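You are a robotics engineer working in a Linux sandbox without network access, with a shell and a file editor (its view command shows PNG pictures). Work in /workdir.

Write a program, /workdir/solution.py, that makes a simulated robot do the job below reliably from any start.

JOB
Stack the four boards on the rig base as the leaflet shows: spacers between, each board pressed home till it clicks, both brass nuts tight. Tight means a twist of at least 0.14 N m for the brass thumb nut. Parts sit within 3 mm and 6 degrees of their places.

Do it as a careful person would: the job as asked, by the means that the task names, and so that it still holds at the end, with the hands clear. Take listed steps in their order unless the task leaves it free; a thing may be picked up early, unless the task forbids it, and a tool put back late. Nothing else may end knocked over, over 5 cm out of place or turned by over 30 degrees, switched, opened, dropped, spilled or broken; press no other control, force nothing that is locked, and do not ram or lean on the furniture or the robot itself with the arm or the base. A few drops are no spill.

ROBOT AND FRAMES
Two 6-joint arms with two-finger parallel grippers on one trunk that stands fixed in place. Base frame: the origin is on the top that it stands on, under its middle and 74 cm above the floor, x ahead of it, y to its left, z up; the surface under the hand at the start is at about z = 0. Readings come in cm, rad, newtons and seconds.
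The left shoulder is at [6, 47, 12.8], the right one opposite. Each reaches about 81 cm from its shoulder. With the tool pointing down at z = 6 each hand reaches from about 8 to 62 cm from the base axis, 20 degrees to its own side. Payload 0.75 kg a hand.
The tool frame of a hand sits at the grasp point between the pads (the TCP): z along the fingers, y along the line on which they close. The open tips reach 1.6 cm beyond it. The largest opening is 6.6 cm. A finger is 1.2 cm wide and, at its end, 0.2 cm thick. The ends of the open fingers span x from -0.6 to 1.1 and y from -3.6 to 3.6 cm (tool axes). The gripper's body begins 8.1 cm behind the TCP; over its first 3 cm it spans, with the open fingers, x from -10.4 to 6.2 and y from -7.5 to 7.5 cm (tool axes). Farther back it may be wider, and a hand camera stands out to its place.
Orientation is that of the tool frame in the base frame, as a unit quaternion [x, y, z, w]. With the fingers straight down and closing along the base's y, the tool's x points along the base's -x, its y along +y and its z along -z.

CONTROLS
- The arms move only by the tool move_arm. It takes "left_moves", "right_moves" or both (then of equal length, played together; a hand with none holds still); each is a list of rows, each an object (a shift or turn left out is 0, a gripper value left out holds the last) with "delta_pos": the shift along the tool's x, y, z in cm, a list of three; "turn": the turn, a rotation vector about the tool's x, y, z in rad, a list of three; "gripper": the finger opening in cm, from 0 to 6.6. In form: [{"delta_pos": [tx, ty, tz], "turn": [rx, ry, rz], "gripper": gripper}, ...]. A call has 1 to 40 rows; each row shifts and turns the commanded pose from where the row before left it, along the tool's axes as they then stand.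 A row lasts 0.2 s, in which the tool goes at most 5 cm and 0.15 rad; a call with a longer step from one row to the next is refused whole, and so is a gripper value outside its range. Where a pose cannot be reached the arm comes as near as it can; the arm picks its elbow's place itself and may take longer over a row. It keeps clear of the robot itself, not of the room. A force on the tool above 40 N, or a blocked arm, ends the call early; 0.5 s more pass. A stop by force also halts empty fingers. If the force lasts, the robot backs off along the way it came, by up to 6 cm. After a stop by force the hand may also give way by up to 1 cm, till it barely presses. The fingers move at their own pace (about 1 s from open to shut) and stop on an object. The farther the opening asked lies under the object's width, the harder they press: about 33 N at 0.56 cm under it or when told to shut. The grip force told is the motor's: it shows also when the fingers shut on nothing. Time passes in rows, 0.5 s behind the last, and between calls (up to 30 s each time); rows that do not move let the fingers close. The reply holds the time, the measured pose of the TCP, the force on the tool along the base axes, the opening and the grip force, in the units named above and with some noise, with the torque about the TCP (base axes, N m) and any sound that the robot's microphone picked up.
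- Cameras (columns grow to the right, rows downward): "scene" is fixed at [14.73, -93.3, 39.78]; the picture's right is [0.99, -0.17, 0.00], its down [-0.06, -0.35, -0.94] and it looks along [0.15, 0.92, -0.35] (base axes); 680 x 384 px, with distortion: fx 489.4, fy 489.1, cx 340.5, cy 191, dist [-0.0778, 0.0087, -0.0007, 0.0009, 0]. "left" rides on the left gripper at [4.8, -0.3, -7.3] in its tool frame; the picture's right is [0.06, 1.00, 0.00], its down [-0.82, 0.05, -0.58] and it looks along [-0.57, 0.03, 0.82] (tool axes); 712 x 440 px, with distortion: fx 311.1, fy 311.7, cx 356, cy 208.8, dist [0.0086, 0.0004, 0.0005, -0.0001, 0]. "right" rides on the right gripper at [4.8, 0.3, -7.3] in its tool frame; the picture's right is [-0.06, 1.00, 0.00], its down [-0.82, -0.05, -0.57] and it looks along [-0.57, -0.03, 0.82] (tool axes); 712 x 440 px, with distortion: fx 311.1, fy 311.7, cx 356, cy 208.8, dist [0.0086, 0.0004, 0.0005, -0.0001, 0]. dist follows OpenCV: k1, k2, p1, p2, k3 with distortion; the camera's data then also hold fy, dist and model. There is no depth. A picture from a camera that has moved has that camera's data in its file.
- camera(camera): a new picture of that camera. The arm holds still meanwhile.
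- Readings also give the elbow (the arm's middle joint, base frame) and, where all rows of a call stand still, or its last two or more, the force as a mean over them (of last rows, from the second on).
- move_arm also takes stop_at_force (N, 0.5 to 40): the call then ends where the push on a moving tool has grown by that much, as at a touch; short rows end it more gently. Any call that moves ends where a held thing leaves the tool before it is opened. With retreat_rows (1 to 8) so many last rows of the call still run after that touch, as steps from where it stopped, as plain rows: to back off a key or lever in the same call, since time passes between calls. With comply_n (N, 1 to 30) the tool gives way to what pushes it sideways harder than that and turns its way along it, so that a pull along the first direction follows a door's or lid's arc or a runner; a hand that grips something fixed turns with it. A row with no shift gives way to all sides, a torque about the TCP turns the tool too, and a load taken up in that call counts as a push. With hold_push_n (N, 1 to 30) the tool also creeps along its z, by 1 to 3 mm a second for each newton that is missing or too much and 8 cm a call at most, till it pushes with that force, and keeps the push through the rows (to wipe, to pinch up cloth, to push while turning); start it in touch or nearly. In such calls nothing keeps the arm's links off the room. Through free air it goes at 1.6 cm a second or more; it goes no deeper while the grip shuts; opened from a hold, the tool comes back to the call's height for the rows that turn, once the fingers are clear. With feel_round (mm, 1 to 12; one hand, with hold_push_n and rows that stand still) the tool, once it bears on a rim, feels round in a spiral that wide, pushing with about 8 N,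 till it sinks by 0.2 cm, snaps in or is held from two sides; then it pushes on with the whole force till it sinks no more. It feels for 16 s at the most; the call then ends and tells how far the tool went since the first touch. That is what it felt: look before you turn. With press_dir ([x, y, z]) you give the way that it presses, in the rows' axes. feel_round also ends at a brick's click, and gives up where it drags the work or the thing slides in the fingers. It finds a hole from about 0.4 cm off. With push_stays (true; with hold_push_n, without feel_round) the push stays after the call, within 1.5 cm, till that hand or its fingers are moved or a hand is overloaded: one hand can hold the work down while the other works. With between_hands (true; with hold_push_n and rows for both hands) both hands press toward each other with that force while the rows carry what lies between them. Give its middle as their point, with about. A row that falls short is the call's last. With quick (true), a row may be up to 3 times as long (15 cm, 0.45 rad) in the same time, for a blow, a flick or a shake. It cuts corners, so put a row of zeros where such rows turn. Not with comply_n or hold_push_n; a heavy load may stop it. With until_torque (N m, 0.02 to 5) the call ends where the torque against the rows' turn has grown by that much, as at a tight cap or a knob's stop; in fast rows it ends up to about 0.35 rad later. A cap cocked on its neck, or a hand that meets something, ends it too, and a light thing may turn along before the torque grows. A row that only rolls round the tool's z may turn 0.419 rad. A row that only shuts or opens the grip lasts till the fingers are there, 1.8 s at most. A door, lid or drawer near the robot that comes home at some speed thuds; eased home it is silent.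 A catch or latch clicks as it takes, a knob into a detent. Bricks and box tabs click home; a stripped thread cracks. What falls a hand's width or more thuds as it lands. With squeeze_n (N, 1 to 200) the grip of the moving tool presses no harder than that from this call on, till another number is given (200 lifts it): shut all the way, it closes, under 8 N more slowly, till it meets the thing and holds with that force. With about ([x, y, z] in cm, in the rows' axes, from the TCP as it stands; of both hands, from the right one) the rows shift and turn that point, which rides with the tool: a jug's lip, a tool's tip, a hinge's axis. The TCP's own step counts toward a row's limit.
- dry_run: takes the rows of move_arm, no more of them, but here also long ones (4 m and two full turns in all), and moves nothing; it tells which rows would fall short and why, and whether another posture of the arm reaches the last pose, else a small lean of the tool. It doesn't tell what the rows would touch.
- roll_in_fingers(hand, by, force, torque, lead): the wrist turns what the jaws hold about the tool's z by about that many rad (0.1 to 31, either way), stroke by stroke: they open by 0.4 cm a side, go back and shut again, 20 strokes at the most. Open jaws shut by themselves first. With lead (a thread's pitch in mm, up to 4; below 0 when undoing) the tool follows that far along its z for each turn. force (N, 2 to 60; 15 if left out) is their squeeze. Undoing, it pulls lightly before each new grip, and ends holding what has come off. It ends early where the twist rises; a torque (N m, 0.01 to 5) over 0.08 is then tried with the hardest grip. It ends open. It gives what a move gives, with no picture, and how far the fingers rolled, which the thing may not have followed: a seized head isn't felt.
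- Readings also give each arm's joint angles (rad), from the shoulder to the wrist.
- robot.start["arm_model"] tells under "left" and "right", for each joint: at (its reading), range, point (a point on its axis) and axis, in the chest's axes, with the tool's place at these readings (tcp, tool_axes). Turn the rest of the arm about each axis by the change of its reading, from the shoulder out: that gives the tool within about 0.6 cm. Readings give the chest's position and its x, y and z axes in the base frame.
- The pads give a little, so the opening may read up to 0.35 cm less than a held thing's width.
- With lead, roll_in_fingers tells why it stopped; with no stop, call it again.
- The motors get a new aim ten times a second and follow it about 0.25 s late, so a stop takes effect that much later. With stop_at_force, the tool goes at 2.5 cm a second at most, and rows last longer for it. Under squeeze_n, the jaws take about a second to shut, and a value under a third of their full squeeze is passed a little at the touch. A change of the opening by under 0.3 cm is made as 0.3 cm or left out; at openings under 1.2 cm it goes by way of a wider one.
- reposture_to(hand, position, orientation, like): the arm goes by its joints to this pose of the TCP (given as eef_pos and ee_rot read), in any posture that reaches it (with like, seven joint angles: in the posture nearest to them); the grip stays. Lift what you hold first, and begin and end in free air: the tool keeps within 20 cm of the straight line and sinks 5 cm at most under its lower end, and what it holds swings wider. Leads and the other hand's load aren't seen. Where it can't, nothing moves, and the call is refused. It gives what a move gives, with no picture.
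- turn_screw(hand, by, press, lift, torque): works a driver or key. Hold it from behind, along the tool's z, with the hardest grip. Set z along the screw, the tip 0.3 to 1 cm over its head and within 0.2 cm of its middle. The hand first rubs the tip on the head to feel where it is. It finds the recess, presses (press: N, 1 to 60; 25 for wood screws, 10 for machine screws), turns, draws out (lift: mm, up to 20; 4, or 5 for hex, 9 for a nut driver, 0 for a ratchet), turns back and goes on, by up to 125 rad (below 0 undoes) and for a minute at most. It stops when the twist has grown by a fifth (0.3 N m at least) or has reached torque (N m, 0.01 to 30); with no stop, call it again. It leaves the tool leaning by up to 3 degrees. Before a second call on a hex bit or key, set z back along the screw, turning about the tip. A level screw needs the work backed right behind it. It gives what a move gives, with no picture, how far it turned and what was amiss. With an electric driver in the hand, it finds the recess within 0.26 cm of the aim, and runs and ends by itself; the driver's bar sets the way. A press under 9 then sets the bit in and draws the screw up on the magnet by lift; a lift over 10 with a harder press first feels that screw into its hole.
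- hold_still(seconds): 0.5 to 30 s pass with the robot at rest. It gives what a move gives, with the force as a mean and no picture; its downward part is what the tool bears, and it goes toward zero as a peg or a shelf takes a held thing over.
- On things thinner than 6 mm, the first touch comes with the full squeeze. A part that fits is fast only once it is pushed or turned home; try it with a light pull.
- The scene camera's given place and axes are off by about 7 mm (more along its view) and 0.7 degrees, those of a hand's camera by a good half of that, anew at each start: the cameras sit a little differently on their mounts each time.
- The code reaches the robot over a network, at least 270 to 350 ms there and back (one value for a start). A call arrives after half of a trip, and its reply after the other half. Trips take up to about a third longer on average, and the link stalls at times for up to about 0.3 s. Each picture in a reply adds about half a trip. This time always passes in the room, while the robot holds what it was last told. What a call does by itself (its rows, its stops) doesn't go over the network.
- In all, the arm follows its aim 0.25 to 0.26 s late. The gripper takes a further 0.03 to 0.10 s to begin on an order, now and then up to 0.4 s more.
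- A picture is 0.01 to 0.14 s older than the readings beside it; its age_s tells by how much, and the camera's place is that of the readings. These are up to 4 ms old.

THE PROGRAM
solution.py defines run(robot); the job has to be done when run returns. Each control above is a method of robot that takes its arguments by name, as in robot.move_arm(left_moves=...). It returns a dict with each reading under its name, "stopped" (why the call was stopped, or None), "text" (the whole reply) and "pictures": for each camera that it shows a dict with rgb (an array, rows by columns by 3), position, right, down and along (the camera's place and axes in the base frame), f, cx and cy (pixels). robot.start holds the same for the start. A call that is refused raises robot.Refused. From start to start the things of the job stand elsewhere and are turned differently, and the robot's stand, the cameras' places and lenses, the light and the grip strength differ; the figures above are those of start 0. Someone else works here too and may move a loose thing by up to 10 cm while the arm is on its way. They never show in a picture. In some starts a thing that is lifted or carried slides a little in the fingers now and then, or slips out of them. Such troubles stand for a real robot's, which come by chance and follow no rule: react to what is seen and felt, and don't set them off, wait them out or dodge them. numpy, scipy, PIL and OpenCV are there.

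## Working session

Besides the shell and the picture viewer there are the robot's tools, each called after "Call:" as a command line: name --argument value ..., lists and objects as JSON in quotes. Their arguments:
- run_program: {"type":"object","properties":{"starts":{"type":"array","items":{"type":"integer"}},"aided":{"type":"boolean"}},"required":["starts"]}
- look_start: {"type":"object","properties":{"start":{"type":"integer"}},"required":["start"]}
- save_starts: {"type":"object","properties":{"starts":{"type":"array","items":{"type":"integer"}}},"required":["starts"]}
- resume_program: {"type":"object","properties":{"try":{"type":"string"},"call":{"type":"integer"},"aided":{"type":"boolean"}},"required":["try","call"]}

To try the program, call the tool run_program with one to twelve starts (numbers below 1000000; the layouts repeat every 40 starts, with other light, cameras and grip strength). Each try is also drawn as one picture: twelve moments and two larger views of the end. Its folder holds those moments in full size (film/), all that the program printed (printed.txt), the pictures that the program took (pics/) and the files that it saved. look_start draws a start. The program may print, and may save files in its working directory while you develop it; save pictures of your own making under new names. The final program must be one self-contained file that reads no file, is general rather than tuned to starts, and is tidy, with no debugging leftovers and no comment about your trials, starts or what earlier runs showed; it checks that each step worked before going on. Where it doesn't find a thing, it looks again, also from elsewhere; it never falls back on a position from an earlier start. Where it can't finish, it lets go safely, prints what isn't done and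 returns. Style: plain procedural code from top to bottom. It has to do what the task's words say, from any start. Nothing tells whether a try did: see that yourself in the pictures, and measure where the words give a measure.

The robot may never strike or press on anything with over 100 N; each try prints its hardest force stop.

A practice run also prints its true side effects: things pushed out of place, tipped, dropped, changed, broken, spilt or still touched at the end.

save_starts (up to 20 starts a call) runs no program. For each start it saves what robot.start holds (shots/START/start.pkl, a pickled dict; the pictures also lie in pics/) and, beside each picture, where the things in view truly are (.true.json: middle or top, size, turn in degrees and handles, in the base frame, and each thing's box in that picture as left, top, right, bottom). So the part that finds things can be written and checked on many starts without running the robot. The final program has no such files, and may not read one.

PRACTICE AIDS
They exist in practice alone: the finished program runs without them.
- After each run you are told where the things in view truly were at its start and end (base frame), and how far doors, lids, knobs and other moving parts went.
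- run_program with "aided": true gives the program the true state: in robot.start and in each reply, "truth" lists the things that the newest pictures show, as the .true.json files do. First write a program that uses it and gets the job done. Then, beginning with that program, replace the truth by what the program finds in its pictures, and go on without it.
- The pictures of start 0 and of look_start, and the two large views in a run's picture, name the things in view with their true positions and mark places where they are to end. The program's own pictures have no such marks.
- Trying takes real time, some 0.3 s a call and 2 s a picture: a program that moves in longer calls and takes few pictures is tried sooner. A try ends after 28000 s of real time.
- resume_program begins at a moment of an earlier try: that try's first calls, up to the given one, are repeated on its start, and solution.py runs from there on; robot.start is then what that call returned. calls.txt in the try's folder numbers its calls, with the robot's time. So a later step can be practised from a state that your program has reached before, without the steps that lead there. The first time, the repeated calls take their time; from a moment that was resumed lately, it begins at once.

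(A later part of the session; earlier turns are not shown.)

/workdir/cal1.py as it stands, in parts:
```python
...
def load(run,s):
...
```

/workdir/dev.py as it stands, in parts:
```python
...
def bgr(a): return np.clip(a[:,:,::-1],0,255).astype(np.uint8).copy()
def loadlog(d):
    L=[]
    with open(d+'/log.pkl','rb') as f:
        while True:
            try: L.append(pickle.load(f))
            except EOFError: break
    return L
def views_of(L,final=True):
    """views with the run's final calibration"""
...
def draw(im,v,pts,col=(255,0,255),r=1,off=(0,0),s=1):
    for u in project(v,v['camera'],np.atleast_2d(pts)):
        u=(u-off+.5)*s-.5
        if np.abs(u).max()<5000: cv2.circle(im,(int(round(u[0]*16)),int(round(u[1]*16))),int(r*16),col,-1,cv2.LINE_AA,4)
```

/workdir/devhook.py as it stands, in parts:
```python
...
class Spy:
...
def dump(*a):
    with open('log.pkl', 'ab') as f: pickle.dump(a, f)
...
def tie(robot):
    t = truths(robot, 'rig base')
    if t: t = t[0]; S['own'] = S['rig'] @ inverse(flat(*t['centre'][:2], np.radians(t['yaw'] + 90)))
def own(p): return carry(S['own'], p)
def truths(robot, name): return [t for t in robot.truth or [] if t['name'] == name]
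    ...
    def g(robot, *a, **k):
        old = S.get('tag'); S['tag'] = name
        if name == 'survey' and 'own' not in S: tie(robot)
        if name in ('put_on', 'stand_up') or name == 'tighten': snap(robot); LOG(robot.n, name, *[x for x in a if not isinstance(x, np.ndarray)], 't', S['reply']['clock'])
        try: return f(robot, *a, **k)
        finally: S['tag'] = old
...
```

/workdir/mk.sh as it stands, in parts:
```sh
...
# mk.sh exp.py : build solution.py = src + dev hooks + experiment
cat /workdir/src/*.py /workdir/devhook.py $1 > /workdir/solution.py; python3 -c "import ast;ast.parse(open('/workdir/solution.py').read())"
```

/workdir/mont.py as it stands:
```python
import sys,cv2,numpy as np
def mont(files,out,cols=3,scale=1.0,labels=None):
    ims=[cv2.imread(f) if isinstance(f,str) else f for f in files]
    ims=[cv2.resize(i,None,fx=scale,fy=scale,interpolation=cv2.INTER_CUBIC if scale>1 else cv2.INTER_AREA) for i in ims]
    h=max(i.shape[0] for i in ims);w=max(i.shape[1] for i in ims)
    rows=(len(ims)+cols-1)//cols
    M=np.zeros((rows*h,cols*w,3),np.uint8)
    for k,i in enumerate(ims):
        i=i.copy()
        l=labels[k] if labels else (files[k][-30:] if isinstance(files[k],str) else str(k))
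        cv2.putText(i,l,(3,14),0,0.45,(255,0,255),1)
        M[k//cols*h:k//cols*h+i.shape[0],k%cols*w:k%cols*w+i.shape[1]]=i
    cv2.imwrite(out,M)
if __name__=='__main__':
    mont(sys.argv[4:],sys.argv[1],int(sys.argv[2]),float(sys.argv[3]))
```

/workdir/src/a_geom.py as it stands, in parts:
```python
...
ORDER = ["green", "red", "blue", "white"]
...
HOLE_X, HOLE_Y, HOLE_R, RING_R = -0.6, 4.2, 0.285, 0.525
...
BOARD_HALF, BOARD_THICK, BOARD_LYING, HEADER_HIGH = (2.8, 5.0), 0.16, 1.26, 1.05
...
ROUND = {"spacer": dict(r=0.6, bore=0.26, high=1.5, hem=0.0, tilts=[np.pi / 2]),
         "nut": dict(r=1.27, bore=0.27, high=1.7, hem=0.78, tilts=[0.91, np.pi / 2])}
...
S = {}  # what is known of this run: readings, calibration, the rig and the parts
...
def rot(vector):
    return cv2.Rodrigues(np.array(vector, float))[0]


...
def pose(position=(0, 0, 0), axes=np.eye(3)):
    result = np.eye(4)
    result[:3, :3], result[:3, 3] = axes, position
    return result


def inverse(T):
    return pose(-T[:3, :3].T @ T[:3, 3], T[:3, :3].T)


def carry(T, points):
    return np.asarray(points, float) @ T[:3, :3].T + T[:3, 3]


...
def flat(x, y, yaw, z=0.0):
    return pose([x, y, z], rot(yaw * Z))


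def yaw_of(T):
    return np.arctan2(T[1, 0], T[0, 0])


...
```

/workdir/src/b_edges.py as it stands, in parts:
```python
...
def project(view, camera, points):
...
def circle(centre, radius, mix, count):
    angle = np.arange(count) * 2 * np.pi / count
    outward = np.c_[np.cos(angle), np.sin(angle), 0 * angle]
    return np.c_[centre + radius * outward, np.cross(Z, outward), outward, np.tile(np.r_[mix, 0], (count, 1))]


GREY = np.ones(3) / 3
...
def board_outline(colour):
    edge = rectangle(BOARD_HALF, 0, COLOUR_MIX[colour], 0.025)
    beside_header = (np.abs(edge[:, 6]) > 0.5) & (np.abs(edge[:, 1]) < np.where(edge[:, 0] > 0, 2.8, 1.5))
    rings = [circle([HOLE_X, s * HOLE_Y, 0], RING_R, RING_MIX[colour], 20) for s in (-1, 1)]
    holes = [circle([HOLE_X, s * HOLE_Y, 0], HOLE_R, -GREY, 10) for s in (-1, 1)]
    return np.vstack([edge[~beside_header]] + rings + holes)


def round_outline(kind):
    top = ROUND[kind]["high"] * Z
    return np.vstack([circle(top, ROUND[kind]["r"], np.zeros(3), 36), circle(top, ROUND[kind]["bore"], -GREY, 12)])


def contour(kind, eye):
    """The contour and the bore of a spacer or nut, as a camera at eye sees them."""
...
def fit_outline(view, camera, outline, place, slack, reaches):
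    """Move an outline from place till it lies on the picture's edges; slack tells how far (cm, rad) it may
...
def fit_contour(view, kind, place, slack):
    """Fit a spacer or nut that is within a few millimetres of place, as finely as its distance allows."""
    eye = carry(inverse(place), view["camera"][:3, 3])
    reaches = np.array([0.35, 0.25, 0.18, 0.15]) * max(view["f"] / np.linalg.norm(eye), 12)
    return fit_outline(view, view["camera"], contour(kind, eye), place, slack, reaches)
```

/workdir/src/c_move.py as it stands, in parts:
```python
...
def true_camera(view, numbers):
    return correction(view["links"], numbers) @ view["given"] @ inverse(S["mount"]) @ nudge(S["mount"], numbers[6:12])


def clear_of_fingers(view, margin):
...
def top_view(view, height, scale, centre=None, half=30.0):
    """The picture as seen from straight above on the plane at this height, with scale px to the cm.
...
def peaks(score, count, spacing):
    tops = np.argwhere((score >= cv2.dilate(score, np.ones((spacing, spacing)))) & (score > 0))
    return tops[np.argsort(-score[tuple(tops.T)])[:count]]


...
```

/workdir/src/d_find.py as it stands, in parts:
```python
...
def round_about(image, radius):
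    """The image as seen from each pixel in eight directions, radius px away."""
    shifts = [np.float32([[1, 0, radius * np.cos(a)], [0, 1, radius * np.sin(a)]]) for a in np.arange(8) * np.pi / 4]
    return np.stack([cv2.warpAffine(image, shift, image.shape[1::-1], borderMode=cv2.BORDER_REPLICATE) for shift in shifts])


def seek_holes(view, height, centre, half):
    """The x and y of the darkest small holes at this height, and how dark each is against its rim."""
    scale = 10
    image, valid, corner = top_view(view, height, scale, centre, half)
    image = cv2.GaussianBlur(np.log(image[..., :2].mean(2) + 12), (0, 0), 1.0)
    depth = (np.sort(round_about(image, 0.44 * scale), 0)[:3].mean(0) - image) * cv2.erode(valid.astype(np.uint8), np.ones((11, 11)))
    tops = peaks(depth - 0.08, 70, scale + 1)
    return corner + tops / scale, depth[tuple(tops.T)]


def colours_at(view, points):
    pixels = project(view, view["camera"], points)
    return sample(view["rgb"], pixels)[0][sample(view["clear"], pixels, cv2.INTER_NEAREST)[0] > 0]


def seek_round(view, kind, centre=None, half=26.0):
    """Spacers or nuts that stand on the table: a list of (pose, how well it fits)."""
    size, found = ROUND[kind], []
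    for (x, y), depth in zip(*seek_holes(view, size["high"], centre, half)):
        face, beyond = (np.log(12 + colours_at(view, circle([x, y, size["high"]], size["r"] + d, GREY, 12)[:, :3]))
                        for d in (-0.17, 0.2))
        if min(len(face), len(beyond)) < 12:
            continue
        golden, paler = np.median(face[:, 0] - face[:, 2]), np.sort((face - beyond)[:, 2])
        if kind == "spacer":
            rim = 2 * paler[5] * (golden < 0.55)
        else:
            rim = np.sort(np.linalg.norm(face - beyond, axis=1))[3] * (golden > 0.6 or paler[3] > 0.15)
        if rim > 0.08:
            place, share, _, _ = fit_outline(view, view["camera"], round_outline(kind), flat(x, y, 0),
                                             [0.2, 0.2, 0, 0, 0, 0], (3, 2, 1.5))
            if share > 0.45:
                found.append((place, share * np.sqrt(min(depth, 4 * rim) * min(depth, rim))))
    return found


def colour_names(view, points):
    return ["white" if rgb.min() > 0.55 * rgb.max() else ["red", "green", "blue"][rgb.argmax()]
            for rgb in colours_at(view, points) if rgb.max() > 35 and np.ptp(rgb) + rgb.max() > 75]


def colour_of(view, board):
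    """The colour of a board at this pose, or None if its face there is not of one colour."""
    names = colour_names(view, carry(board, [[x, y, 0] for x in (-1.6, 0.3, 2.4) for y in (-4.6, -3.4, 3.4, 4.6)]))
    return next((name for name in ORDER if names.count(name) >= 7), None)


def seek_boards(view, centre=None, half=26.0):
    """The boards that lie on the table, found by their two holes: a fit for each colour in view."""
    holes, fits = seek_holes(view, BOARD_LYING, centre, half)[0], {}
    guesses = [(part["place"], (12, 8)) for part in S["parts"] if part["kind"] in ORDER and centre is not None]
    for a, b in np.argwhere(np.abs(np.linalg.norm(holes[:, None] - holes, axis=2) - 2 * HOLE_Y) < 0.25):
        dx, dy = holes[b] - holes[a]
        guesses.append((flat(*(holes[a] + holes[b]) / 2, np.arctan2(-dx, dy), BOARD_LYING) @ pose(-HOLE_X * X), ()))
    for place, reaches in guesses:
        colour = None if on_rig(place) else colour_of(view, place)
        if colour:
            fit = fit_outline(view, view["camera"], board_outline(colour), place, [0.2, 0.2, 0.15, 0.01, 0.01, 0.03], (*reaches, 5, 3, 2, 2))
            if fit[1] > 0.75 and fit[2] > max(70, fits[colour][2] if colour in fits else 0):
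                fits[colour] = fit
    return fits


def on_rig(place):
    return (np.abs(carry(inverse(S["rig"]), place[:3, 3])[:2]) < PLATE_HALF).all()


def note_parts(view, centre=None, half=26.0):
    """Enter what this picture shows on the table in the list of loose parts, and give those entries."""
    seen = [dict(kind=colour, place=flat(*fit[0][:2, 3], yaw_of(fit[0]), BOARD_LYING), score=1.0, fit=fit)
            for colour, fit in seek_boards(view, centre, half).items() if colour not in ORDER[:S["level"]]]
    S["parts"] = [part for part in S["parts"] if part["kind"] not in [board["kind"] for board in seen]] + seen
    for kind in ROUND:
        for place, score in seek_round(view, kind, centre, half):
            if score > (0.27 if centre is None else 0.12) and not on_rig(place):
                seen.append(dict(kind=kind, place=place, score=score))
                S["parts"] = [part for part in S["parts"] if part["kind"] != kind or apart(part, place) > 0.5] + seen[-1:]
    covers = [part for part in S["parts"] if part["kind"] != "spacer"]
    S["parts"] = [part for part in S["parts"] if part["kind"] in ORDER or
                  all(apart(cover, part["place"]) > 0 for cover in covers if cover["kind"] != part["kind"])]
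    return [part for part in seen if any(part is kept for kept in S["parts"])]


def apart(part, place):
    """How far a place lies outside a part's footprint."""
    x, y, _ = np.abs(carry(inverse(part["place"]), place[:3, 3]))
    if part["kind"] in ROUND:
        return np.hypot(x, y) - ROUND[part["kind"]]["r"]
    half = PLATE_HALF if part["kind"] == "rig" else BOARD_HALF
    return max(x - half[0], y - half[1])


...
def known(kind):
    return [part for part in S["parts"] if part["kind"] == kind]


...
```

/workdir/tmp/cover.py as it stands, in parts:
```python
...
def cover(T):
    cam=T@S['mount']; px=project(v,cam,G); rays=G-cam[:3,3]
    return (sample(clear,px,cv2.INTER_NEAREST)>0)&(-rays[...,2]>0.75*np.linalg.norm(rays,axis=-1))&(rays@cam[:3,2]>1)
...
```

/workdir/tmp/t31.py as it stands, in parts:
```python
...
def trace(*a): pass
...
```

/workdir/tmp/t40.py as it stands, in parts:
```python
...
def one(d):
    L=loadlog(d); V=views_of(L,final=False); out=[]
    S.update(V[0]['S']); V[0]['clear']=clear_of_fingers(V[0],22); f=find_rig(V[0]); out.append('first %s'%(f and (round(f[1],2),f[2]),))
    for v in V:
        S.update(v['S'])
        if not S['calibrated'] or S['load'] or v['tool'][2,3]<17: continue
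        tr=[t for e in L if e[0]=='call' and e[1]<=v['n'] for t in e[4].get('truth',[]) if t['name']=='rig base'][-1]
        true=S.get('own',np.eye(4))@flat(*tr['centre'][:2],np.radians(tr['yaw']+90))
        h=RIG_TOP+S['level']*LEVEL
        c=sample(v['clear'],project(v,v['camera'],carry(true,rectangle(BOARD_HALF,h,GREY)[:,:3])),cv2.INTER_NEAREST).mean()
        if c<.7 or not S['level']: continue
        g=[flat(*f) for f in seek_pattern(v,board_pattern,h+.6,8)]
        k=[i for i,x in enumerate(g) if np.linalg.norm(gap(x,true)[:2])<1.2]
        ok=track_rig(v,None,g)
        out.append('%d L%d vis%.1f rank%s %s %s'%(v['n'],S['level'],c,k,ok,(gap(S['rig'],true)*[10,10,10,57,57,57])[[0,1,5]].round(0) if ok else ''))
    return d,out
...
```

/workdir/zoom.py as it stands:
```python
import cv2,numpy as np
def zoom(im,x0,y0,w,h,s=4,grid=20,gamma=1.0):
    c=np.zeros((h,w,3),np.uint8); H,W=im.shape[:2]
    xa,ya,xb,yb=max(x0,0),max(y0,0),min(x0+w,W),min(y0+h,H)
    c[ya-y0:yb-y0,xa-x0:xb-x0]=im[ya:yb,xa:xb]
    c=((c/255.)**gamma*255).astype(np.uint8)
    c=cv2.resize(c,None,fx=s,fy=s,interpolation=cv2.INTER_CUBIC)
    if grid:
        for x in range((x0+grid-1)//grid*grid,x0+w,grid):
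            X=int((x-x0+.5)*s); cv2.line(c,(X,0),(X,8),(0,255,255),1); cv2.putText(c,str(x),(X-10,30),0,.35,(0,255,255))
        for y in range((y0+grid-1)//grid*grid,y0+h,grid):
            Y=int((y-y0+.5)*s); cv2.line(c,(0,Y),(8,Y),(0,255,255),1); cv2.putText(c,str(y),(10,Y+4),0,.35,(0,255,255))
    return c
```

```bash
cd /workdir; cat tmp/t44.py; echo ------; cat tmp/t43.py; echo ------; cat exp/e11.py; echo -----; cat dev.py; ls runs | tr '\n' ' ' | cut -c1-1500; nproc
```

```text
import sys,glob; sys.path.insert(0,'/workdir')
from dev import *
import dev
dev.trace=lambda *a:0
from multiprocessing import Pool
def find_round(view, kind, near):
    holes = seek_holes(view, near[2, 3] + ROUND[kind]["high"], near[:3, 3], 2.0)[0]
    fits = [fit_contour(view, kind, flat(x, y, 0, near[2, 3]), [0.3, 0.3, 0.05, 0, 0, 0]) for x, y in [near[:2, 3], *holes[:4]]]
    return max(fits, key=lambda fit: fit[2])
def one(d):
    L=loadlog(d); V=views_of(L,final=False); calls={e[1]:e for e in L if e[0]=='call'}; ims=[]; sh=[]
    for v in V:
        S.update(v['S']); own=S.get('own',np.eye(4)); g=v['tool'][:3,3]
        if v['tag'] in('pick',) and g[2]<8: z0=0
        elif v['tag']=='tighten' and '022' in d or v['tag']=='tighten' and g[2]>12: z0=8.85
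        else: continue
        for kind,nm in (('spacer','spacer'),('nut','brass')):
            if abs(v['opening']-grip_of(kind)[2])>.3: continue
            T=[t for t in calls[v['n']][4]['truth'] if nm in t['name'] and abs(t['centre'][2]-z0-.8)<.6 and t['tilt']<8]
            if not T: continue
            c=min((carry(own,t['centre']) for t in T),key=lambda c:np.linalg.norm(c[:2]-g[:2]))
            if np.linalg.norm(c[:2]-g[:2])>(5 if z0==0 else 1.5): continue
            f=find_round(v,kind,flat(c[0],c[1],0,z0))
            neg=[find_round(v,kind,flat(c[0]+dx,c[1]+dy,0,z0)) for dx,dy in [(4,0),(-4,0),(0,4),(0,-4)]]
            neg=[x[1] for x in neg if x[2]>20 and all(np.linalg.norm(carry(own,t['centre'])[:2]-x[0][:2,3])>1 for t in T)]
            sh.append(((kind=='nut')+(z0>0),f[1],f[2],np.linalg.norm(f[0][:2,3]-c[:2]),max(neg+[0])))
            u=project(v,v['camera'],c); w=120; o=(int(u[0])-w//2,int(u[1])-w//2)
            z=cv2.resize(zoom(bgr(v['rgb']),*o,w,w,3,0),(220,220))
            draw(z,v,carry(f[0],contour(kind,carry(inverse(f[0]),v['camera'][:3,3]))[:,:3]),(255,0,0),.8,np.array(o),220/w)
            cv2.putText(z,'%s %d %.2f'%(d[-2:],v['n'],f[1]),(2,12),0,.45,(255,0,255),1); ims.append((f[1],z))
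    return ims,sh
ims=[];SH=[]
with Pool(8) as p:
    for i,sh in p.map(one,sorted(glob.glob('runs/02[12]_*')+glob.glob('runs/018_*'))): ims+=i; SH+=sh
SH=np.array(SH)
for k in (0,1,2):
    x=SH[SH[:,0]==k]; print(k,len(x)); print(np.percentile(x[:,1:],[0,2,10,50,90,98,100],axis=0).T)
mont([z for s,z in sorted(ims,key=lambda x:x[0])[:18]],'tmp/o.png',6,1,labels=[' ']*99); print(len(ims))
------
import sys,glob; sys.path.insert(0,'/workdir')
from dev import *
import dev
TR=[]; dev.trace=lambda *a:TR.append(a)
from multiprocessing import Pool
def one(d):
    L=loadlog(d); V=views_of(L,final=False); calls={e[1]:e for e in L if e[0]=='call'}; ims=[]; sh=[]
    for v in V:
        S.update(v['S']); own=S.get('own',np.eye(4)); g=v['tool'][:3,3]
        if not S['calibrated'] or S['load']: continue
        T=[t for t in calls[v['n']][4]['truth'] if 'brass' in t['name'] and t['centre'][2]<3]
        for (x,y),depth in zip(*seek_holes(v,1.7,None,26)):
            for t in T:
                if np.linalg.norm(carry(own,t['centre'])[:2]-[x,y])<1.0:
                    f=fit_outline(v,v['camera'],round_outline('nut'),flat(x,y,0),[.2,.2,0,0,0,0],(3,2,1.5))
                    if any(np.linalg.norm(p[:2,3]-[x,y])<.3 and s>.27 for p,s in seek_round(v,'nut',np.array([x,y]),3)): sh.append((t['tilt'],g[2]<12,f[1]))
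        if g[2]>14 and (v['tag'] or '').startswith(('fallen','survey')):
            note_parts(v)
            for kind,nm in (('spacer','spacer'),('nut','brass')):
                f=seek_fallen(v,kind,g,14)
                if f is not None and not any(nm in t['name'] and t['tilt']>8 and np.linalg.norm(carry(own,t['centre'])[:2]-f[:2,3])<1.2 for t in calls[v['n']][4]['truth']):
                    u=project(v,v['camera'],f[:3,3]); w=60; o=(int(u[0])-w//2,int(u[1])-w//2)
                    z=cv2.resize(zoom(bgr(v['rgb']),*o,w,w,3,0),(150,150))
                    draw(z,v,carry(f,fallen_outline(kind,carry(inverse(f),v['camera'][:3,3]))[:,:3]),(255,0,0),.8,np.array(o),150/w)
                    cv2.putText(z,'%d %s %.2f'%(v['n'],kind,TR[-1][1]),(2,12),0,.4,(255,0,255),1); ims.append(z)
    return ims,sh
ims=[];SH=[]
with Pool(6) as p:
    for i,sh in p.map(one,sorted(glob.glob('runs/020_*'))): ims+=i; SH+=sh
SH=np.array(SH)
for tl in (0,1):
    for cl in (0,1):
        x=SH[((SH[:,0]>8)==tl)&(SH[:,1]==cl),2]; print('tilted',tl,'close',cl,len(x),len(x) and np.percentile(x,[0,2,10,50,100]))
mont(ims[:27],'tmp/o.png',9,1,labels=[' ']*99); print(len(ims))
------

def run(robot):
    global ROBOT, next_part
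    robot = ROBOT = Spy(robot)
    real_next = next_part
    def tilted(tag):
        LOG(robot.n, tag, [(t['name'][:5], t['centre'], t['yaw'], t['tilt']) for t in robot.truth if t.get('tilt', 0) > 8 and ('spacer' in t['name'] or 'brass' in t['name'])])
    try:
        begin(robot); park_left_arm(robot)
        for view in calibrate(robot): note_parts(view)
        survey(robot)
        LOG('known', [len(known(k)) for k in ['spacer', 'nut'] + ORDER])
        next_part = lambda robot, kind: min(known(kind), key=lambda p: polar(p['place'])[1]) if known(kind) else real_next(robot, kind)
        put_on(robot, 'spacer', 1)
        def roomy(p): return min(apart(o, p['place']) for o in S['parts'] + [dict(kind='rig', place=S['rig'])] if o is not p) * (22 < polar(p['place'])[1] < 48)
        next_part = lambda robot, kind: max(known(kind), key=roomy)
        for kind, yaw, lean, up in [('spacer', 0.5, 0.8, 1.5), ('nut', -0.8, 0.75, 1.5), ('spacer', -1.2, 0.85, 2.5), ('nut', 1.0, 0.9, 3.0)]:
            pick(robot, kind)
            at = tool()[:3, 3] * [1, 1, 0]
            g = hand(at + (2 + up) * Z, polar(tool())[0] + yaw, lean)
            if joints_for(g) is None: g = hand(at + (2 + up) * Z, polar(tool())[0], lean)
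            travel(robot, [lifted(tool(), 3), lifted(g, 3), g])
            set_fingers(robot, 4)
            creep(robot, lifted(tool(), 3))
            for k in range(3):
                S['tag'] = 'fallen_' + kind
                view = look_down_on(robot, at); note_parts(view); tilted('dropped ' + kind)
                fallen = seek_fallen(view, kind, at, 14)
                if fallen is None: break
                stand_up(robot, kind, fallen)
    except Exception: LOG(traceback.format_exc()[-600:])
    snap(robot); LOG('end', robot.n)
-----
import glob,pickle,json,sys,os,time
for f in sorted(glob.glob('/workdir/src/*.py')): exec(open(f).read())
from scipy.spatial.transform import Rotation as Rot
np.set_printoptions(suppress=True,linewidth=200,precision=2)
from mont import mont
from zoom import zoom
def cam_of(p):
    u,_,vt=np.linalg.svd(np.stack([p['right'],p['down'],p['along']],1)); return pose(p['position'],u@vt)
def tool_of(r): return pose(r['right_eef_pos'],Rot.from_quat(r['right_ee_rot']).as_matrix())
def bgr(a): return np.clip(a[:,:,::-1],0,255).astype(np.uint8).copy()
def loadlog(d):
    L=[]
    with open(d+'/log.pkl','rb') as f:
        while True:
            try: L.append(pickle.load(f))
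            except EOFError: break
    return L
def views_of(L,final=True):
    """views with the run's final calibration"""
    last=[e for e in L if e[0]=='state']
    V=[]
    for e in L:
        if e[0]=='view':
            v=dict(e[2]); v['rgb']=cv2.imdecode(v['rgb'],1).astype(np.float32); v['n']=e[1]; v['tag']=e[3]; v['S']=e[4]
            S.update(e[4])
            if final and last:
                S.update(last[-1][2]); v['camera']=true_camera(v,S['numbers']); v['tool']=correction(v['links'],S['numbers'])@v['given']@inverse(S['mount'])
            v['clear']=clear_of_fingers(v,5); V.append(v)
    return V
def draw(im,v,pts,col=(255,0,255),r=1,off=(0,0),s=1):
    for u in project(v,v['camera'],np.atleast_2d(pts)):
        u=(u-off+.5)*s-.5
        if np.abs(u).max()<5000: cv2.circle(im,(int(round(u[0]*16)),int(round(u[1]*16))),int(r*16),col,-1,cv2.LINE_AA,4)
002_start1 004_start0 005_start0 006_start0 006_start1 006_start5 007_start3 008_start0 008_start25 009_start0 010_start1 010_start14 010_start19 010_start27 010_start3 010_start36 010_start38 010_start9 011_start0 012_start0 013_start0 014_start0 015_start0 016_start0 016_start1 016_start3 017_start1 018_start14 018_start17 018_start19 018_start2 018_start25 018_start27 018_start35 018_start36 018_start4 018_start5 018_start6 018_start9 019_start2 020_start11 020_start18 020_start2 020_start21 020_start30 020_start32 021_start14 021_start17 021_start18 021_start19 021_start2 021_start25 021_start27 021_start32 021_start35 021_start4 021_start5 021_start9 022_start17 022_start19 022_start2 022_start35 022_start4 022_start8 
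2
```

```bash
cd /workdir; cat > tmp/t45.py <<'EOF'
# from-above detection: old outline vs contour
import sys,glob; sys.path.insert(0,'/workdir')
from dev import *
import dev
dev.trace=lambda *a:0
from multiprocessing import Pool
def cands(view, kind):
    size, found = ROUND[kind], []
    for (x, y), depth in zip(*seek_holes(view, size["high"], None, 26)):
        face, beyond = (np.log(12 + colours_at(view, circle([x, y, size["high"]], size["r"] + d, GREY, 12)[:, :3])) for d in (-0.17, 0.2))
        if min(len(face), len(beyond)) < 12: continue
        golden, paler = np.median(face[:, 0] - face[:, 2]), np.sort((face - beyond)[:, 2])
        if kind == "spacer": rim = 2 * paler[5] * (golden < 0.55)
        else: rim = np.sort(np.linalg.norm(face - beyond, axis=1))[3] * (golden > 0.6 or paler[3] > 0.15)
        if rim > 0.04:
            p, share, _, _ = fit_outline(view, view["camera"], round_outline(kind), flat(x, y, 0), [0.2, 0.2, 0, 0, 0, 0], (3, 2, 1.5))
            p2, s2, c2, _ = fit_contour(view, kind, flat(x, y, 0), [0.2, 0.2, 0, 0, 0, 0])
            if not on_rig(p): found.append((p2[0,3],p2[1,3],depth,rim,golden,share,s2,c2))
    return found
def one(d):
    L=loadlog(d); V=views_of(L,final=False); calls={e[1]:e for e in L if e[0]=='call'}; out=[]
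    st=[e for e in L if e[0]=='state' and 'own' in e[2]][0][2]
    for v in V:
        S.update(v['S'])
        if not S['calibrated']:
            S.update(st); v['camera']=true_camera(v,S['numbers']); v['clear']=clear_of_fingers(v,5)
        own=S['own']; g=v['tool'][:3,3]
        if S['load'] or g[2]<13 or v['tag'] in('is_in_place','tighten','hover'): continue
        for k,(kind,nm) in enumerate((('spacer','spacer'),('nut','brass'))):
            T=[t for t in calls[v['n']][4]['truth'] if nm in t['name'] and t['centre'][2]<2]
            for c in cands(v,kind):
                ds=[(np.linalg.norm(carry(own,t['centre'])[:2]-c[:2]),t['tilt']) for t in T]
                dm,tl=min(ds,default=(99,0))
                out.append((k,dm,tl,*c,v['n'],int(d.split('_')[0][-3:]),int(d.split('start')[1])))
    return out
R=[]
with Pool(2) as p:
    for o in p.map(one,sorted(glob.glob('runs/02[01]_*')+glob.glob('runs/018_*'))): R+=o
np.save('tmp/r45.npy',np.array(R)); print(len(R))
EOF
time python3 tmp/t45.py
```

```text
multiprocessing.pool.RemoteTraceback: 
"""
Traceback (most recent call last):
  File "/workdir/tmp/t45.py", line 22, in one
    st=[e for e in L if e[0]=='state' and 'own' in e[2]][0][2]
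       ~~~~~~~~~~~~~~~~~~~~~~~~~~~~~~~~~~~~~~~~~~~~~~~~~^^^
IndexError: list index out of range
"""

The above exception was the direct cause of the following exception:

Traceback (most recent call last):
  File "/workdir/tmp/t45.py", line 38, in <module>
    for o in p.map(one,sorted(glob.glob('runs/02[01]_*')+glob.glob('runs/018_*'))): R+=o
             ~~~~~^^^^^^^^^^^^^^^^^^^^^^^^^^^^^^^^^^^^^^^^^^^^^^^^^^^^^^^^^^^^^^^^
IndexError: list index out of range

real	1m10.898s
user	2m13.118s
sys	0m6.404s
```

```bash
cd /workdir; sed -i "s/    st=\[e for e in L if e\[0\]=='state' and 'own' in e\[2\]\]\[0\]\[2\]/    st=[e for e in L if e[0]=='state' and 'own' in e[2]]\n    if not st: return []\n    st=st[0][2]/" tmp/t45.py; time python3 tmp/t45.py; cat > tmp/t46.py <<'EOF'
import numpy as np
np.set_printoptions(suppress=True,linewidth=200,precision=2)
R=np.load('tmp/r45.npy')
# k,dm,tl,x,y,depth,rim,golden,share,s2,c2,n,run,start
for k in (0,1):
    r=R[R[:,0]==k]; depth,rim,share,s2,c2=r[:,5],r[:,6],r[:,8],r[:,9],r[:,10]
    tp=(r[:,1]<0.6)&(r[:,2]<8); tilt=(r[:,1]<1.5)&(r[:,2]>=8); fp=~tp&~tilt
    q=np.sqrt(np.minimum(depth,4*rim)*np.minimum(depth,rim))
    print('kind',k,'tp',tp.sum(),'tilt',tilt.sum(),'fp',fp.sum())
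    for nm,acc in [('old',(rim>.08)&(share>.45)&(share*q>.27))]+[('new s>%.2f q>%.2f'%(s,t),(s2>s)&(q>t)) for s in (.55,.65,.75,.85) for t in (.15,.2,.25,.3,.35)]:
        print('  ',nm,'tp',(acc&tp).sum(),'tilt',(acc&tilt).sum(),'fp',(acc&fp).sum())
EOF
python3 tmp/t46.py
```

```text
3876
kind 0 tp 700 tilt 5 fp 1477
   old tp 693 tilt 5 fp 134
   new s>0.55 q>0.15 tp 586 tilt 5 fp 134
   new s>0.55 q>0.20 tp 585 tilt 5 fp 97
   new s>0.55 q>0.25 tp 583 tilt 5 fp 83
   new s>0.55 q>0.30 tp 582 tilt 5 fp 78
   new s>0.55 q>0.35 tp 582 tilt 5 fp 69
   new s>0.65 q>0.15 tp 408 tilt 3 fp 33
   new s>0.65 q>0.20 tp 408 tilt 3 fp 23
   new s>0.65 q>0.25 tp 407 tilt 3 fp 19
   new s>0.65 q>0.30 tp 407 tilt 3 fp 18
   new s>0.65 q>0.35 tp 407 tilt 3 fp 17
   new s>0.75 q>0.15 tp 175 tilt 1 fp 2
   new s>0.75 q>0.20 tp 175 tilt 1 fp 0
   new s>0.75 q>0.25 tp 175 tilt 1 fp 0
   new s>0.75 q>0.30 tp 175 tilt 1 fp 0
   new s>0.75 q>0.35 tp 175 tilt 1 fp 0
   new s>0.85 q>0.15 tp 12 tilt 0 fp 1
   new s>0.85 q>0.20 tp 12 tilt 0 fp 0
   new s>0.85 q>0.25 tp 12 tilt 0 fp 0
   new s>0.85 q>0.30 tp 12 tilt 0 fp 0
   new s>0.85 q>0.35 tp 12 tilt 0 fp 0
kind 1 tp 290 tilt 27 fp 1377
   old tp 288 tilt 3 fp 5
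   new s>0.55 q>0.15 tp 279 tilt 1 fp 0
   new s>0.55 q>0.20 tp 279 tilt 1 fp 0
   new s>0.55 q>0.25 tp 279 tilt 1 fp 0
   new s>0.55 q>0.30 tp 278 tilt 0 fp 0
   new s>0.55 q>0.35 tp 278 tilt 0 fp 0
   new s>0.65 q>0.15 tp 248 tilt 0 fp 0
   new s>0.65 q>0.20 tp 248 tilt 0 fp 0
   new s>0.65 q>0.25 tp 248 tilt 0 fp 0
   new s>0.65 q>0.30 tp 248 tilt 0 fp 0
   new s>0.65 q>0.35 tp 248 tilt 0 fp 0
   new s>0.75 q>0.15 tp 208 tilt 0 fp 0
   new s>0.75 q>0.20 tp 208 tilt 0 fp 0
   new s>0.75 q>0.25 tp 208 tilt 0 fp 0
   new s>0.75 q>0.30 tp 208 tilt 0 fp 0
   new s>0.75 q>0.35 tp 208 tilt 0 fp 0
   new s>0.85 q>0.15 tp 171 tilt 0 fp 0
   new s>0.85 q>0.20 tp 171 tilt 0 fp 0
   new s>0.85 q>0.25 tp 171 tilt 0 fp 0
   new s>0.85 q>0.30 tp 171 tilt 0 fp 0
   new s>0.85 q>0.35 tp 171 tilt 0 fp 0
real	1m30.417s
user	2m44.050s
sys	0m8.320s
```

```bash
cd /workdir; python3 - <<'EOF'
import re
p='src/d_find.py'; s=open(p).read()
a=s.index('def seek_holes'); b=s.index('def colours_at')
s=s[:a]+'''def seek_holes(view, height, centre=None, half=26.0):
    """The x and y of the darkest small holes at this height, and how dark each is against its rim."""
    scale = 10
    image, valid, corner = top_view(view, height, scale, centre, half)
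    image = cv2.GaussianBlur(np.log(image[..., :2].mean(2) + 12), (0, 0), 1.0)
    depth = np.sort(round_about(image, 0.44 * scale), 0)[:3].mean(0) - image
    tops = peaks(depth * cv2.erode(valid.astype(np.uint8), np.ones((11, 11))) - 0.08, 70, scale + 1)
    return corner + tops / scale, depth[tuple(tops.T)]


'''+s[b:]
a=s.index('def seek_round'); b=s.index('def colour_names')
s=s[:a]+'''def seek_round(view, kind):
    """Spacers or nuts that stand on the table, by their bore and their pale or golden face: (pose, score) of each."""
    size, found = ROUND[kind], []
    for (x, y), depth in zip(*seek_holes(view, size["high"])):
        face, beyond = (np.log(12 + colours_at(view, circle([x, y, size["high"]], size["r"] + d, GREY, 12)[:, :3]))
                        for d in (-0.17, 0.2))
        if min(len(face), len(beyond)) < 12:
            continue
        golden, paler = np.median(face[:, 0] - face[:, 2]), np.sort((face - beyond)[:, 2])
        if kind == "spacer":
            rim = 2 * paler[5] * (golden < 0.55)
        else:
            rim = np.sort(np.linalg.norm(face - beyond, axis=1))[3] * (golden > 0.6 or paler[3] > 0.15)
        if rim > 0.08:
            place, share, _, _ = fit_outline(view, view["camera"], round_outline(kind), flat(x, y, 0),
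                                             [0.2, 0.2, 0, 0, 0, 0], (3, 2, 1.5))
            score = share * np.sqrt(min(depth, 4 * rim) * min(depth, rim))
            if share > (0.45 if kind == "spacer" else 0.65) and score > 0.27 and not on_rig(place):
                found.append((place, score))
    return found


def find_round(view, kind, near):
    """From close by, the pose of a spacer or nut that stands within 2 cm of near, or None."""
    holes = seek_holes(view, near[2, 3] + ROUND[kind]["high"], near[:3, 3], 2.0)[0]
    fits = [fit_contour(view, kind, flat(x, y, 0, near[2, 3]), [0.3, 0.3, 0.05, 0, 0, 0]) for x, y in [near[:2, 3], *holes[:4]]]
    place, share, count, _ = max(fits, key=lambda fit: fit[2])
    trace("round", share, count, place[:3, 3] - near[:3, 3])
    return flat(*place[:2, 3], 0, near[2, 3]) if share > 0.55 and count > 20 else None


'''+s[b:]
a=s.index('def seek_boards'); b=s.index('def on_rig')
s=s[:a]+'''def seek_boards(view):
    """The pose of each board that lies on the table, by its colour: found by its two holes or where it was before."""
    holes, fits = seek_holes(view, BOARD_LYING)[0], []
    guesses = [(part["place"], (12, 8)) for part in S["parts"] if part["kind"] in ORDER]
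    for a, b in np.argwhere(np.abs(np.linalg.norm(holes[:, None] - holes, axis=2) - 2 * HOLE_Y) < 0.25):
        dx, dy = holes[b] - holes[a]
        guesses.append((flat(*(holes[a] + holes[b]) / 2, np.arctan2(-dx, dy), BOARD_LYING) @ pose(-HOLE_X * X), ()))
    for guess, reaches in guesses:
        colour = colour_of(view, guess)
        if colour in ORDER[S["level"]:] and not on_rig(guess):
            place, share, count, _ = fit_outline(view, view["camera"], board_outline(colour), guess,
                                                 [0.2, 0.2, 0.15, 0.01, 0.01, 0.03], (*reaches, 5, 3, 2, 2))
            if share > 0.75 and count > 70:
                fits.append((count, colour, flat(*place[:2, 3], yaw_of(place), BOARD_LYING)))
    return {colour: place for _, colour, place in sorted(fits, key=lambda fit: fit[0])}


'''+s[b:]
a=s.index('def note_parts'); b=s.index('def apart')
s=s[:a]+'''def enter(kind, place, score=1.0):
    """Put a loose part on the list, in the stead of what was listed for it before."""
    S["parts"] = [part for part in S["parts"] if part["kind"] != kind or kind in ROUND and apart(part, place) > 0.5]
    S["parts"].append(dict(kind=kind, place=place, score=score))
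    return S["parts"][-1]


def note_parts(view):
    """List what this picture shows on the table, but for the holes of larger parts that look like smaller ones."""
    for colour, place in seek_boards(view).items():
        enter(colour, place)
    for kind in ROUND:
        for place, score in seek_round(view, kind):
            enter(kind, place, score)
    covers = [part for part in S["parts"] if part["kind"] != "spacer"]
    S["parts"] = [part for part in S["parts"] if part["kind"] in ORDER or
                  all(apart(cover, part["place"]) > 0 for cover in covers if cover["kind"] != part["kind"])]


'''+s[b:]
open(p,'w').write(s)
EOF
cat > tmp/t47.py <<'EOF'
# replay of the survey: what ends up on the list
import sys,glob; sys.path.insert(0,'/workdir')
from dev import *
import dev
dev.trace=lambda *a:0
from multiprocessing import Pool
NM={'spacer':'spacer','nut':'brass'}
def one(d):
    L=loadlog(d); V=views_of(L,final=False); calls={e[1]:e for e in L if e[0]=='call'}; ims=[]
    st=[e for e in L if e[0]=='state' and 'own' in e[2]]
    if not st: return d,[]
    S.update(st[0][2]); S['parts']=[]; S['level']=0; own=S['own']; T={}; src={}
    for v in V:
        if v['tag'] not in('calibrate','survey'): break
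        v['camera']=true_camera(v,S['numbers']); v['clear']=clear_of_fingers(v,5)
        note_parts(v)
        for p in S['parts']: p.setdefault('v',v)
        for t in calls[v['n']][4]['truth']: T[t['name'],round(t['centre'][0]),round(t['centre'][1])]=t
    bad=[]
    for p in S['parts']:
        nm=NM.get(p['kind'],p['kind']); dm=min([np.linalg.norm(carry(own,t['centre'])[:2]-p['place'][:2,3]) for t in T.values() if nm in t['name']],default=99)
        if dm>0.7:
            bad.append((p['kind'],round(p['score'],2),round(dm,1))); v=p['v']
            u=project(v,v['camera'],p['place'][:3,3]+1.5*Z); w=60; o=(int(u[0])-w//2,int(u[1])-w//2)
            z=cv2.resize(zoom(bgr(v['rgb']),*o,w,w,3,0),(150,150)); cv2.putText(z,'%s %s %.2f'%(d[-2:],p['kind'][:3],p['score']),(2,12),0,.4,(255,0,255),1); ims.append(z)
    return '%s %s %s'%(d[5:],[len(known(k)) for k in ['spacer','nut']+ORDER],bad),ims
ims=[]
with Pool(2) as p:
    for o,i in p.map(one,sorted(glob.glob('runs/02[01]_*')+glob.glob('runs/018_*'))): print(o); ims+=i
if ims: mont(ims[:27],'tmp/o.png',9,1,labels=[' ']*99)
EOF
time python3 tmp/t47.py
```

```text
018_start14 [8, 2, 1, 1, 1, 1] []
018_start17 [8, 2, 1, 1, 1, 1] []
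018_start19 [8, 2, 1, 1, 1, 1] []
018_start2 [8, 2, 1, 1, 1, 1] []
018_start25 [8, 2, 1, 1, 1, 1] []
018_start27 [8, 2, 1, 1, 1, 1] []
018_start35 [8, 2, 1, 1, 1, 1] []
018_start36 [8, 2, 1, 1, 1, 1] []
018_start4 [8, 2, 1, 1, 1, 1] []
018_start5 [8, 2, 1, 1, 1, 1] []
018_start6 [8, 2, 1, 1, 1, 1] []
018_start9 [8, 2, 1, 1, 1, 1] []
020_start11 [8, 2, 1, 1, 1, 1] []
020_start18 [8, 2, 1, 1, 1, 1] []
runs/020_start2
020_start21 [8, 2, 1, 1, 1, 1] []
runs/020_start30
runs/020_start32
runs/021_start14
021_start17 [8, 2, 1, 1, 1, 1] []
021_start18 [8, 2, 1, 1, 1, 1] []
runs/021_start19
runs/021_start2
runs/021_start25
runs/021_start27
runs/021_start32
021_start35 [8, 2, 1, 1, 1, 1] []
runs/021_start4
021_start5 [8, 2, 1, 1, 1, 1] []
runs/021_start9
real	1m37.713s
user	3m4.669s
sys	0m8.678s
```

```bash
cd /workdir; cat >> dev.py <<'EOF'
def own_of(L):
    """transform from true base coordinates to the run's own, and the first calibrated state"""
    st=next(e[4] if e[0]=='view' else e[2] for e in L if e[0]=='view' and e[4]['calibrated'] or e[0]=='state' and e[2].get('calibrated'))
    t=next(t for e in L if e[0]=='call' for t in e[4].get('truth') or [] if t['name']=='rig base')
    return st['rig']@inverse(flat(*t['centre'][:2],np.radians(t['yaw']+90))),st
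EOF
python3 - <<'EOF'
p='/workdir/devhook.py'; s=open(p).read()
s=s.replace("""    t = truths(robot, 'rig base')
    if t:""","""    t = [t for t in robot.start.get('truth') or [] if t['name'] == 'rig base'] or truths(robot, 'rig base')
    if t:""")
open(p,'w').write(s)
EOF
cat > tmp/t48.py <<'EOF'
import sys,glob; sys.path.insert(0,'/workdir')
from dev import *
import dev
dev.trace=lambda *a:0
from multiprocessing import Pool
def seek_fallen(view, kind):
    size, scale, found = ROUND[kind], 6, []
    image, valid, corner = top_view(view, size["r"], scale, None, 22)
    image = cv2.GaussianBlur(np.log(image + 12), (0, 0), 0.35 * size["r"] * scale)
    contrast, golden = image - round_about(image, (size["r"] + 0.75) * scale), image[..., 0] - image[..., 2]
    contrast = contrast[..., 2] * (golden < 0.55) if kind == "spacer" else np.linalg.norm(contrast, axis=3) * (golden > 0.6)
    off = np.sort(round_about(np.linalg.norm(image - np.median(image[valid], 0), axis=2), (size["r"] + 1.2) * scale), 0)
    score = np.sort(contrast, 0)[1] * cv2.erode(valid.astype(np.uint8), np.ones((2 * scale + 1,) * 2)) - 0.05
    tops = [top for top in peaks(score, 40, 2 * scale + 1) if not on_rig(flat(*(corner + top / scale), 0)) and all(apart(part, flat(*(corner + top / scale), 0)) > 0.4 for part in S["parts"])]
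    for top in tops[:8]:
        spot, fits = flat(*(corner + top / scale), 0), []
        for tilt in size["tilts"]:
            middle = (size["high"] + size["hem"]) / 2
            height = 0.93 * size["r"] * np.sin(tilt) + (size["high"] - size["hem"]) / 2 * np.cos(tilt)
            for heading in np.arange(0, np.pi if kind == "spacer" else 2 * np.pi, np.pi / 8):
                place = spot @ flat(0, 0, heading, height) @ pose(axes=rot(tilt * Y)) @ pose(-middle * Z)
                fits.append(fit_contour(view, kind, place, [0.3, 0.3, 0, 0, 0, 0.2]))
        b = max(fits, key=lambda fit: fit[1])
        found.append((b[0], b[1], b[2], score[tuple(top)], off[(3,)+tuple(top)], off[(5,)+tuple(top)], golden[tuple(top)]))
    return found
def one(d):
    L=loadlog(d); V=views_of(L,final=False); calls={e[1]:e for e in L if e[0]=='call'}; out=[]; own,st=own_of(L); nn=0
    for v in V:
        S.update(v['S']); g=v['tool'][:3,3]
        if not S['calibrated'] or S['load'] or g[2]<13 or v['tag'] in('is_in_place','tighten','hover'): continue
        nn+=1
        if '020' not in d and nn>3: break
        note_parts(v)
        for k,(kind,nm) in enumerate((('spacer','spacer'),('nut','brass'))):
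            T=[t for t in calls[v['n']][4]['truth'] if nm in t['name'] and t['centre'][2]<2 and t['tilt']>8]
            F=seek_fallen(v,kind)
            for t in T: out.append(dict(true=1,k=k,d=d,n=v['n'],t=t,near=np.linalg.norm(carry(own,t['centre'])[:2]-g[:2]),got=any(np.linalg.norm(carry(own,t['centre'])[:2]-carry(f[0],.8*Z)[:2])<1 for f in F)))
            for f in F:
                if f[1]<.4: continue
                c=carry(f[0],ROUND[kind]['high']/2*Z); dm,t=min([(np.linalg.norm(carry(own,t['centre'])[:2]-c[:2]),t) for t in T],default=(99,None),key=lambda x:x[0])
                u=project(v,v['camera'],c); w=60; o=(int(u[0])-w//2,int(u[1])-w//2)
                z=cv2.resize(zoom(bgr(v['rgb']),*o,w,w,3,0),(150,150))
                draw(z,v,carry(f[0],contour(kind,carry(inverse(f[0]),v['camera'][:3,3]))[:,:3]),(255,0,0),.8,np.array(o),150/w)
                out.append(dict(true=0,k=k,d=d,n=v['n'],dm=dm,t=t,f=f,z=z))
    return out
R=[]
with Pool(2) as p:
    for o in p.map(one,sorted(glob.glob('runs/02[01]_*')),1): R+=o
pickle.dump(R,open('tmp/r48.pkl','wb'))
EOF
time python3 tmp/t48.py; cat > tmp/t49.py <<'EOF'
import sys; sys.path.insert(0,'/workdir')
from dev import *
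R=pickle.load(open('tmp/r48.pkl','rb'))
for k in (0,1):
    T=[r for r in R if r['true'] and r['k']==k]; print(k,'true in view',len(T),'got',sum(r['got'] for r in T),'missed dist',[round(r['near']) for r in T if not r['got']])
    for nm,sel in (('tp',lambda r:r['dm']<1),('fp',lambda r:r['dm']>=1)):
        C=np.array([(r['dm'],)+r['f'][1:] for r in R if not r['true'] and r['k']==k and sel(r)]); print(nm,len(C))
        if len(C): print(np.percentile(C,[0,10,50,90,100],axis=0).T)
EOF
python3 tmp/t49.py
```

```text
0 true in view 69 got 37 missed dist [2, 11, 11, 11, 3, 28, 28, 28, 2, 16, 16, 16, 20, 14, 14, 14, 14, 15, 15, 15, 14, 15, 15, 9, 10, 10, 10, 10, 10, 10, 10, 10]
tp 37
[[ 0.01  0.03  0.09  0.31  0.99]
 [ 0.44  0.52  0.79  0.95  0.98]
 [19.   24.   34.   40.4  41.  ]
 [ 0.06  0.18  0.31  0.42  0.52]
 [ 0.05  0.07  0.14  0.33  0.36]
 [ 0.08  0.1   0.2   0.38  0.47]
 [ 0.09  0.19  0.25  0.3   0.42]]
fp 395
[[ 4.38 15.03 99.   99.   99.  ]
 [ 0.4   0.41  0.5   0.62  0.76]
 [13.   18.   24.   31.   35.  ]
 [ 0.    0.02  0.09  0.37  0.79]
 [ 0.05  0.11  0.35  1.67  2.46]
 [ 0.06  0.15  0.6   2.12  2.93]
 [-0.52  0.14  0.31  0.43  0.53]]
1 true in view 51 got 37 missed dist [27, 27, 12, 7, 7, 0, 14, 14, 14, 6, 6, 7, 7, 8]
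tp 28
[[ 0.02  0.03  0.08  0.21  0.44]
 [ 0.41  0.62  0.98  1.    1.  ]
 [23.   33.6  53.   54.   54.  ]
 [ 0.24  0.35  1.09  1.36  1.4 ]
 [ 0.07  0.08  0.11  0.18  0.26]
 [ 0.09  0.11  0.15  0.25  0.6 ]
 [ 0.69  0.8   1.34  1.49  1.51]]
fp 36
[[31.04 99.   99.   99.   99.  ]
 [ 0.41  0.41  0.43  0.51  0.78]
 [19.   22.   24.   27.5  42.  ]
 [ 0.06  0.33  0.58  1.18  1.27]
 [ 0.05  0.19  0.63  0.92  2.15]
 [ 0.07  0.25  0.89  1.27  2.32]
 [ 0.61  0.64  1.08  1.55  1.75]]
real	3m16.344s
user	6m22.744s
sys	0m5.646s
```

```bash
cd /workdir; cat > tmp/t50.py <<'EOF'
import sys; sys.path.insert(0,'/workdir')
from dev import *
R=pickle.load(open('tmp/r48.pkl','rb'))
C=[r for r in R if not r['true'] and r['k']==0]
def lab(r):
    z=r['z'].copy(); f=r['f']; cv2.putText(z,'%s %d %.2f %.2f %.2f'%(r['d'][-2:],r['n'],f[1],f[3],f[5]),(2,12),0,.36,(255,0,255),1); return z
tp=sorted([r for r in C if r['dm']<1],key=lambda r:r['f'][1])[:9]
fp=sorted([r for r in C if r['dm']>=1 and r['f'][5]<.6 and r['f'][3]>.1],key=lambda r:-r['f'][1]); print(len(fp),[round(r['f'][1],2) for r in fp[:20]])
N=[r for r in R if not r['true'] and r['k']==1]
mont([lab(r) for r in tp+fp[:9]+sorted([r for r in N if r['dm']<1],key=lambda r:r['f'][1])[:5]+sorted([r for r in N if r['dm']>1],key=lambda r:-r['f'][1])[:4]],'tmp/o.png',9,1,labels=[' ']*99)
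for r in R:
    if r['true'] and not r['got'] and r['near']<12: print(r['k'],r['d'][5:],r['n'],r['t']['centre'],r['t']['tilt'],round(r['near']))
EOF
python3 tmp/t50.py
```

```text
50 [np.float64(0.67), np.float64(0.65), np.float64(0.64), np.float64(0.64), np.float64(0.63), np.float64(0.63), np.float64(0.62), np.float64(0.61), np.float64(0.61), np.float64(0.61), np.float64(0.59), np.float64(0.59), np.float64(0.59), np.float64(0.57), np.float64(0.57), np.float64(0.57), np.float64(0.57), np.float64(0.57), np.float64(0.57), np.float64(0.57)]
0 020_start11 92 [25.7, -8.8, 0.8] 180 2
0 020_start11 104 [25.7, -8.8, 0.8] 180 11
0 020_start11 118 [25.7, -8.8, 0.8] 180 11
0 020_start11 122 [25.7, -8.8, 0.8] 180 11
0 020_start18 118 [36.7, -53.4, 0.8] 180 3
0 020_start2 94 [16.9, -10.6, 0.8] 180 2
1 020_start21 141 [23.7, -21.5, 1.0] 52 7
1 020_start21 145 [23.7, -21.5, 1.0] 52 7
1 020_start30 142 [16.7, -24.9, 1.2] 90 0
1 020_start30 179 [16.7, -24.9, 1.2] 90 6
1 020_start30 183 [16.7, -24.9, 1.2] 90 6
1 020_start30 187 [16.7, -24.9, 1.2] 90 7
1 020_start30 199 [16.7, -24.9, 1.2] 90 7
0 020_start32 209 [22.2, -25.6, 0.6] 90 9
0 020_start32 213 [22.2, -25.6, 0.6] 90 10
0 020_start32 217 [22.2, -25.6, 0.6] 90 10
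0 020_start32 223 [22.2, -25.6, 0.6] 90 10
1 020_start32 223 [16.8, -10.2, 1.2] 90 8
0 020_start32 227 [22.2, -25.6, 0.6] 90 10
0 020_start32 231 [22.2, -25.6, 0.6] 90 10
0 020_start32 243 [22.2, -25.6, 0.6] 90 10
0 020_start32 259 [22.2, -25.6, 0.6] 90 10
0 020_start32 263 [22.2, -25.6, 0.6] 90 10
```

View /workdir/tmp/o.png

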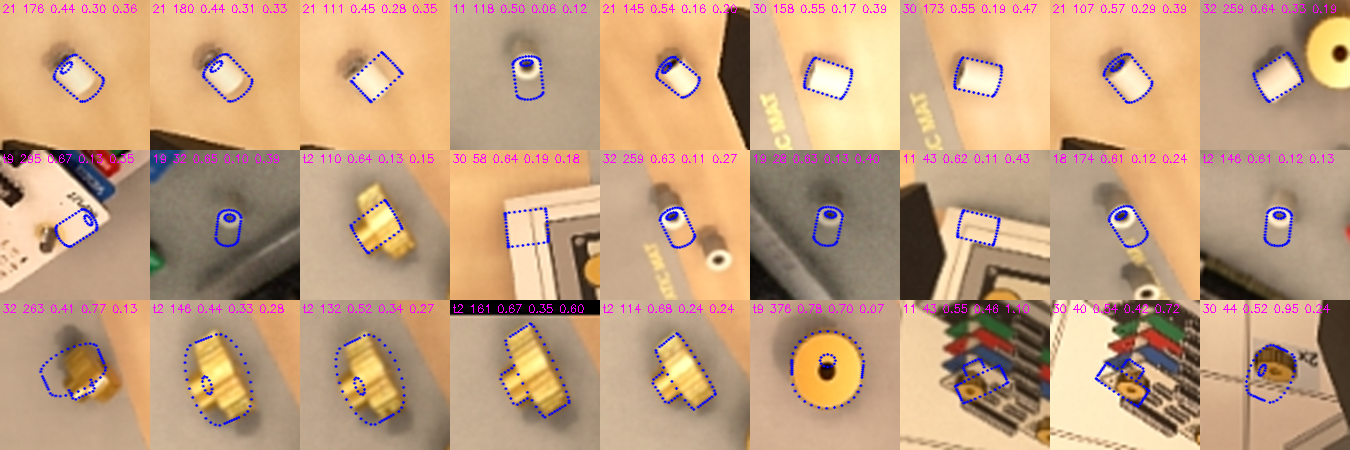

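```bash
cd /workdir; cat > tmp/t51.py <<'EOF'
import sys; sys.path.insert(0,'/workdir')
from dev import *
import dev
dev.trace=lambda *a:0
ims=[]
for d,n,c in [('020_start21',141,[23.7,-21.5,1]),('020_start30',142,[16.7,-24.9,1.2]),('020_start30',183,[16.7,-24.9,1.2]),('020_start32',209,[22.2,-25.6,.6]),('020_start32',223,[16.8,-10.2,1.2])]:
    L=loadlog('runs/'+d); own,st=own_of(L); v=[v for v in views_of(L,False) if v['n']==n][0]; S.update(v['S']); c=carry(own,c)
    print([(p['kind'],round(apart(p,pose(c)),1),round(p['score'],2)) for p in S['parts'] if apart(p,pose(c))<1],on_rig(pose(c)))
    u=project(v,v['camera'],c); w=100; o=(int(u[0])-w//2,int(u[1])-w//2)
    ims.append(cv2.resize(zoom(bgr(v['rgb']),*o,w,w,3,0),(250,250)))
mont(ims,'tmp/o.png',5,1,labels=[' ']*99)
EOF
python3 tmp/t51.py
```

```text
[('nut', np.float64(-0.6), np.float64(0.28))] False
[] False
[] False
[] False
[] False
```

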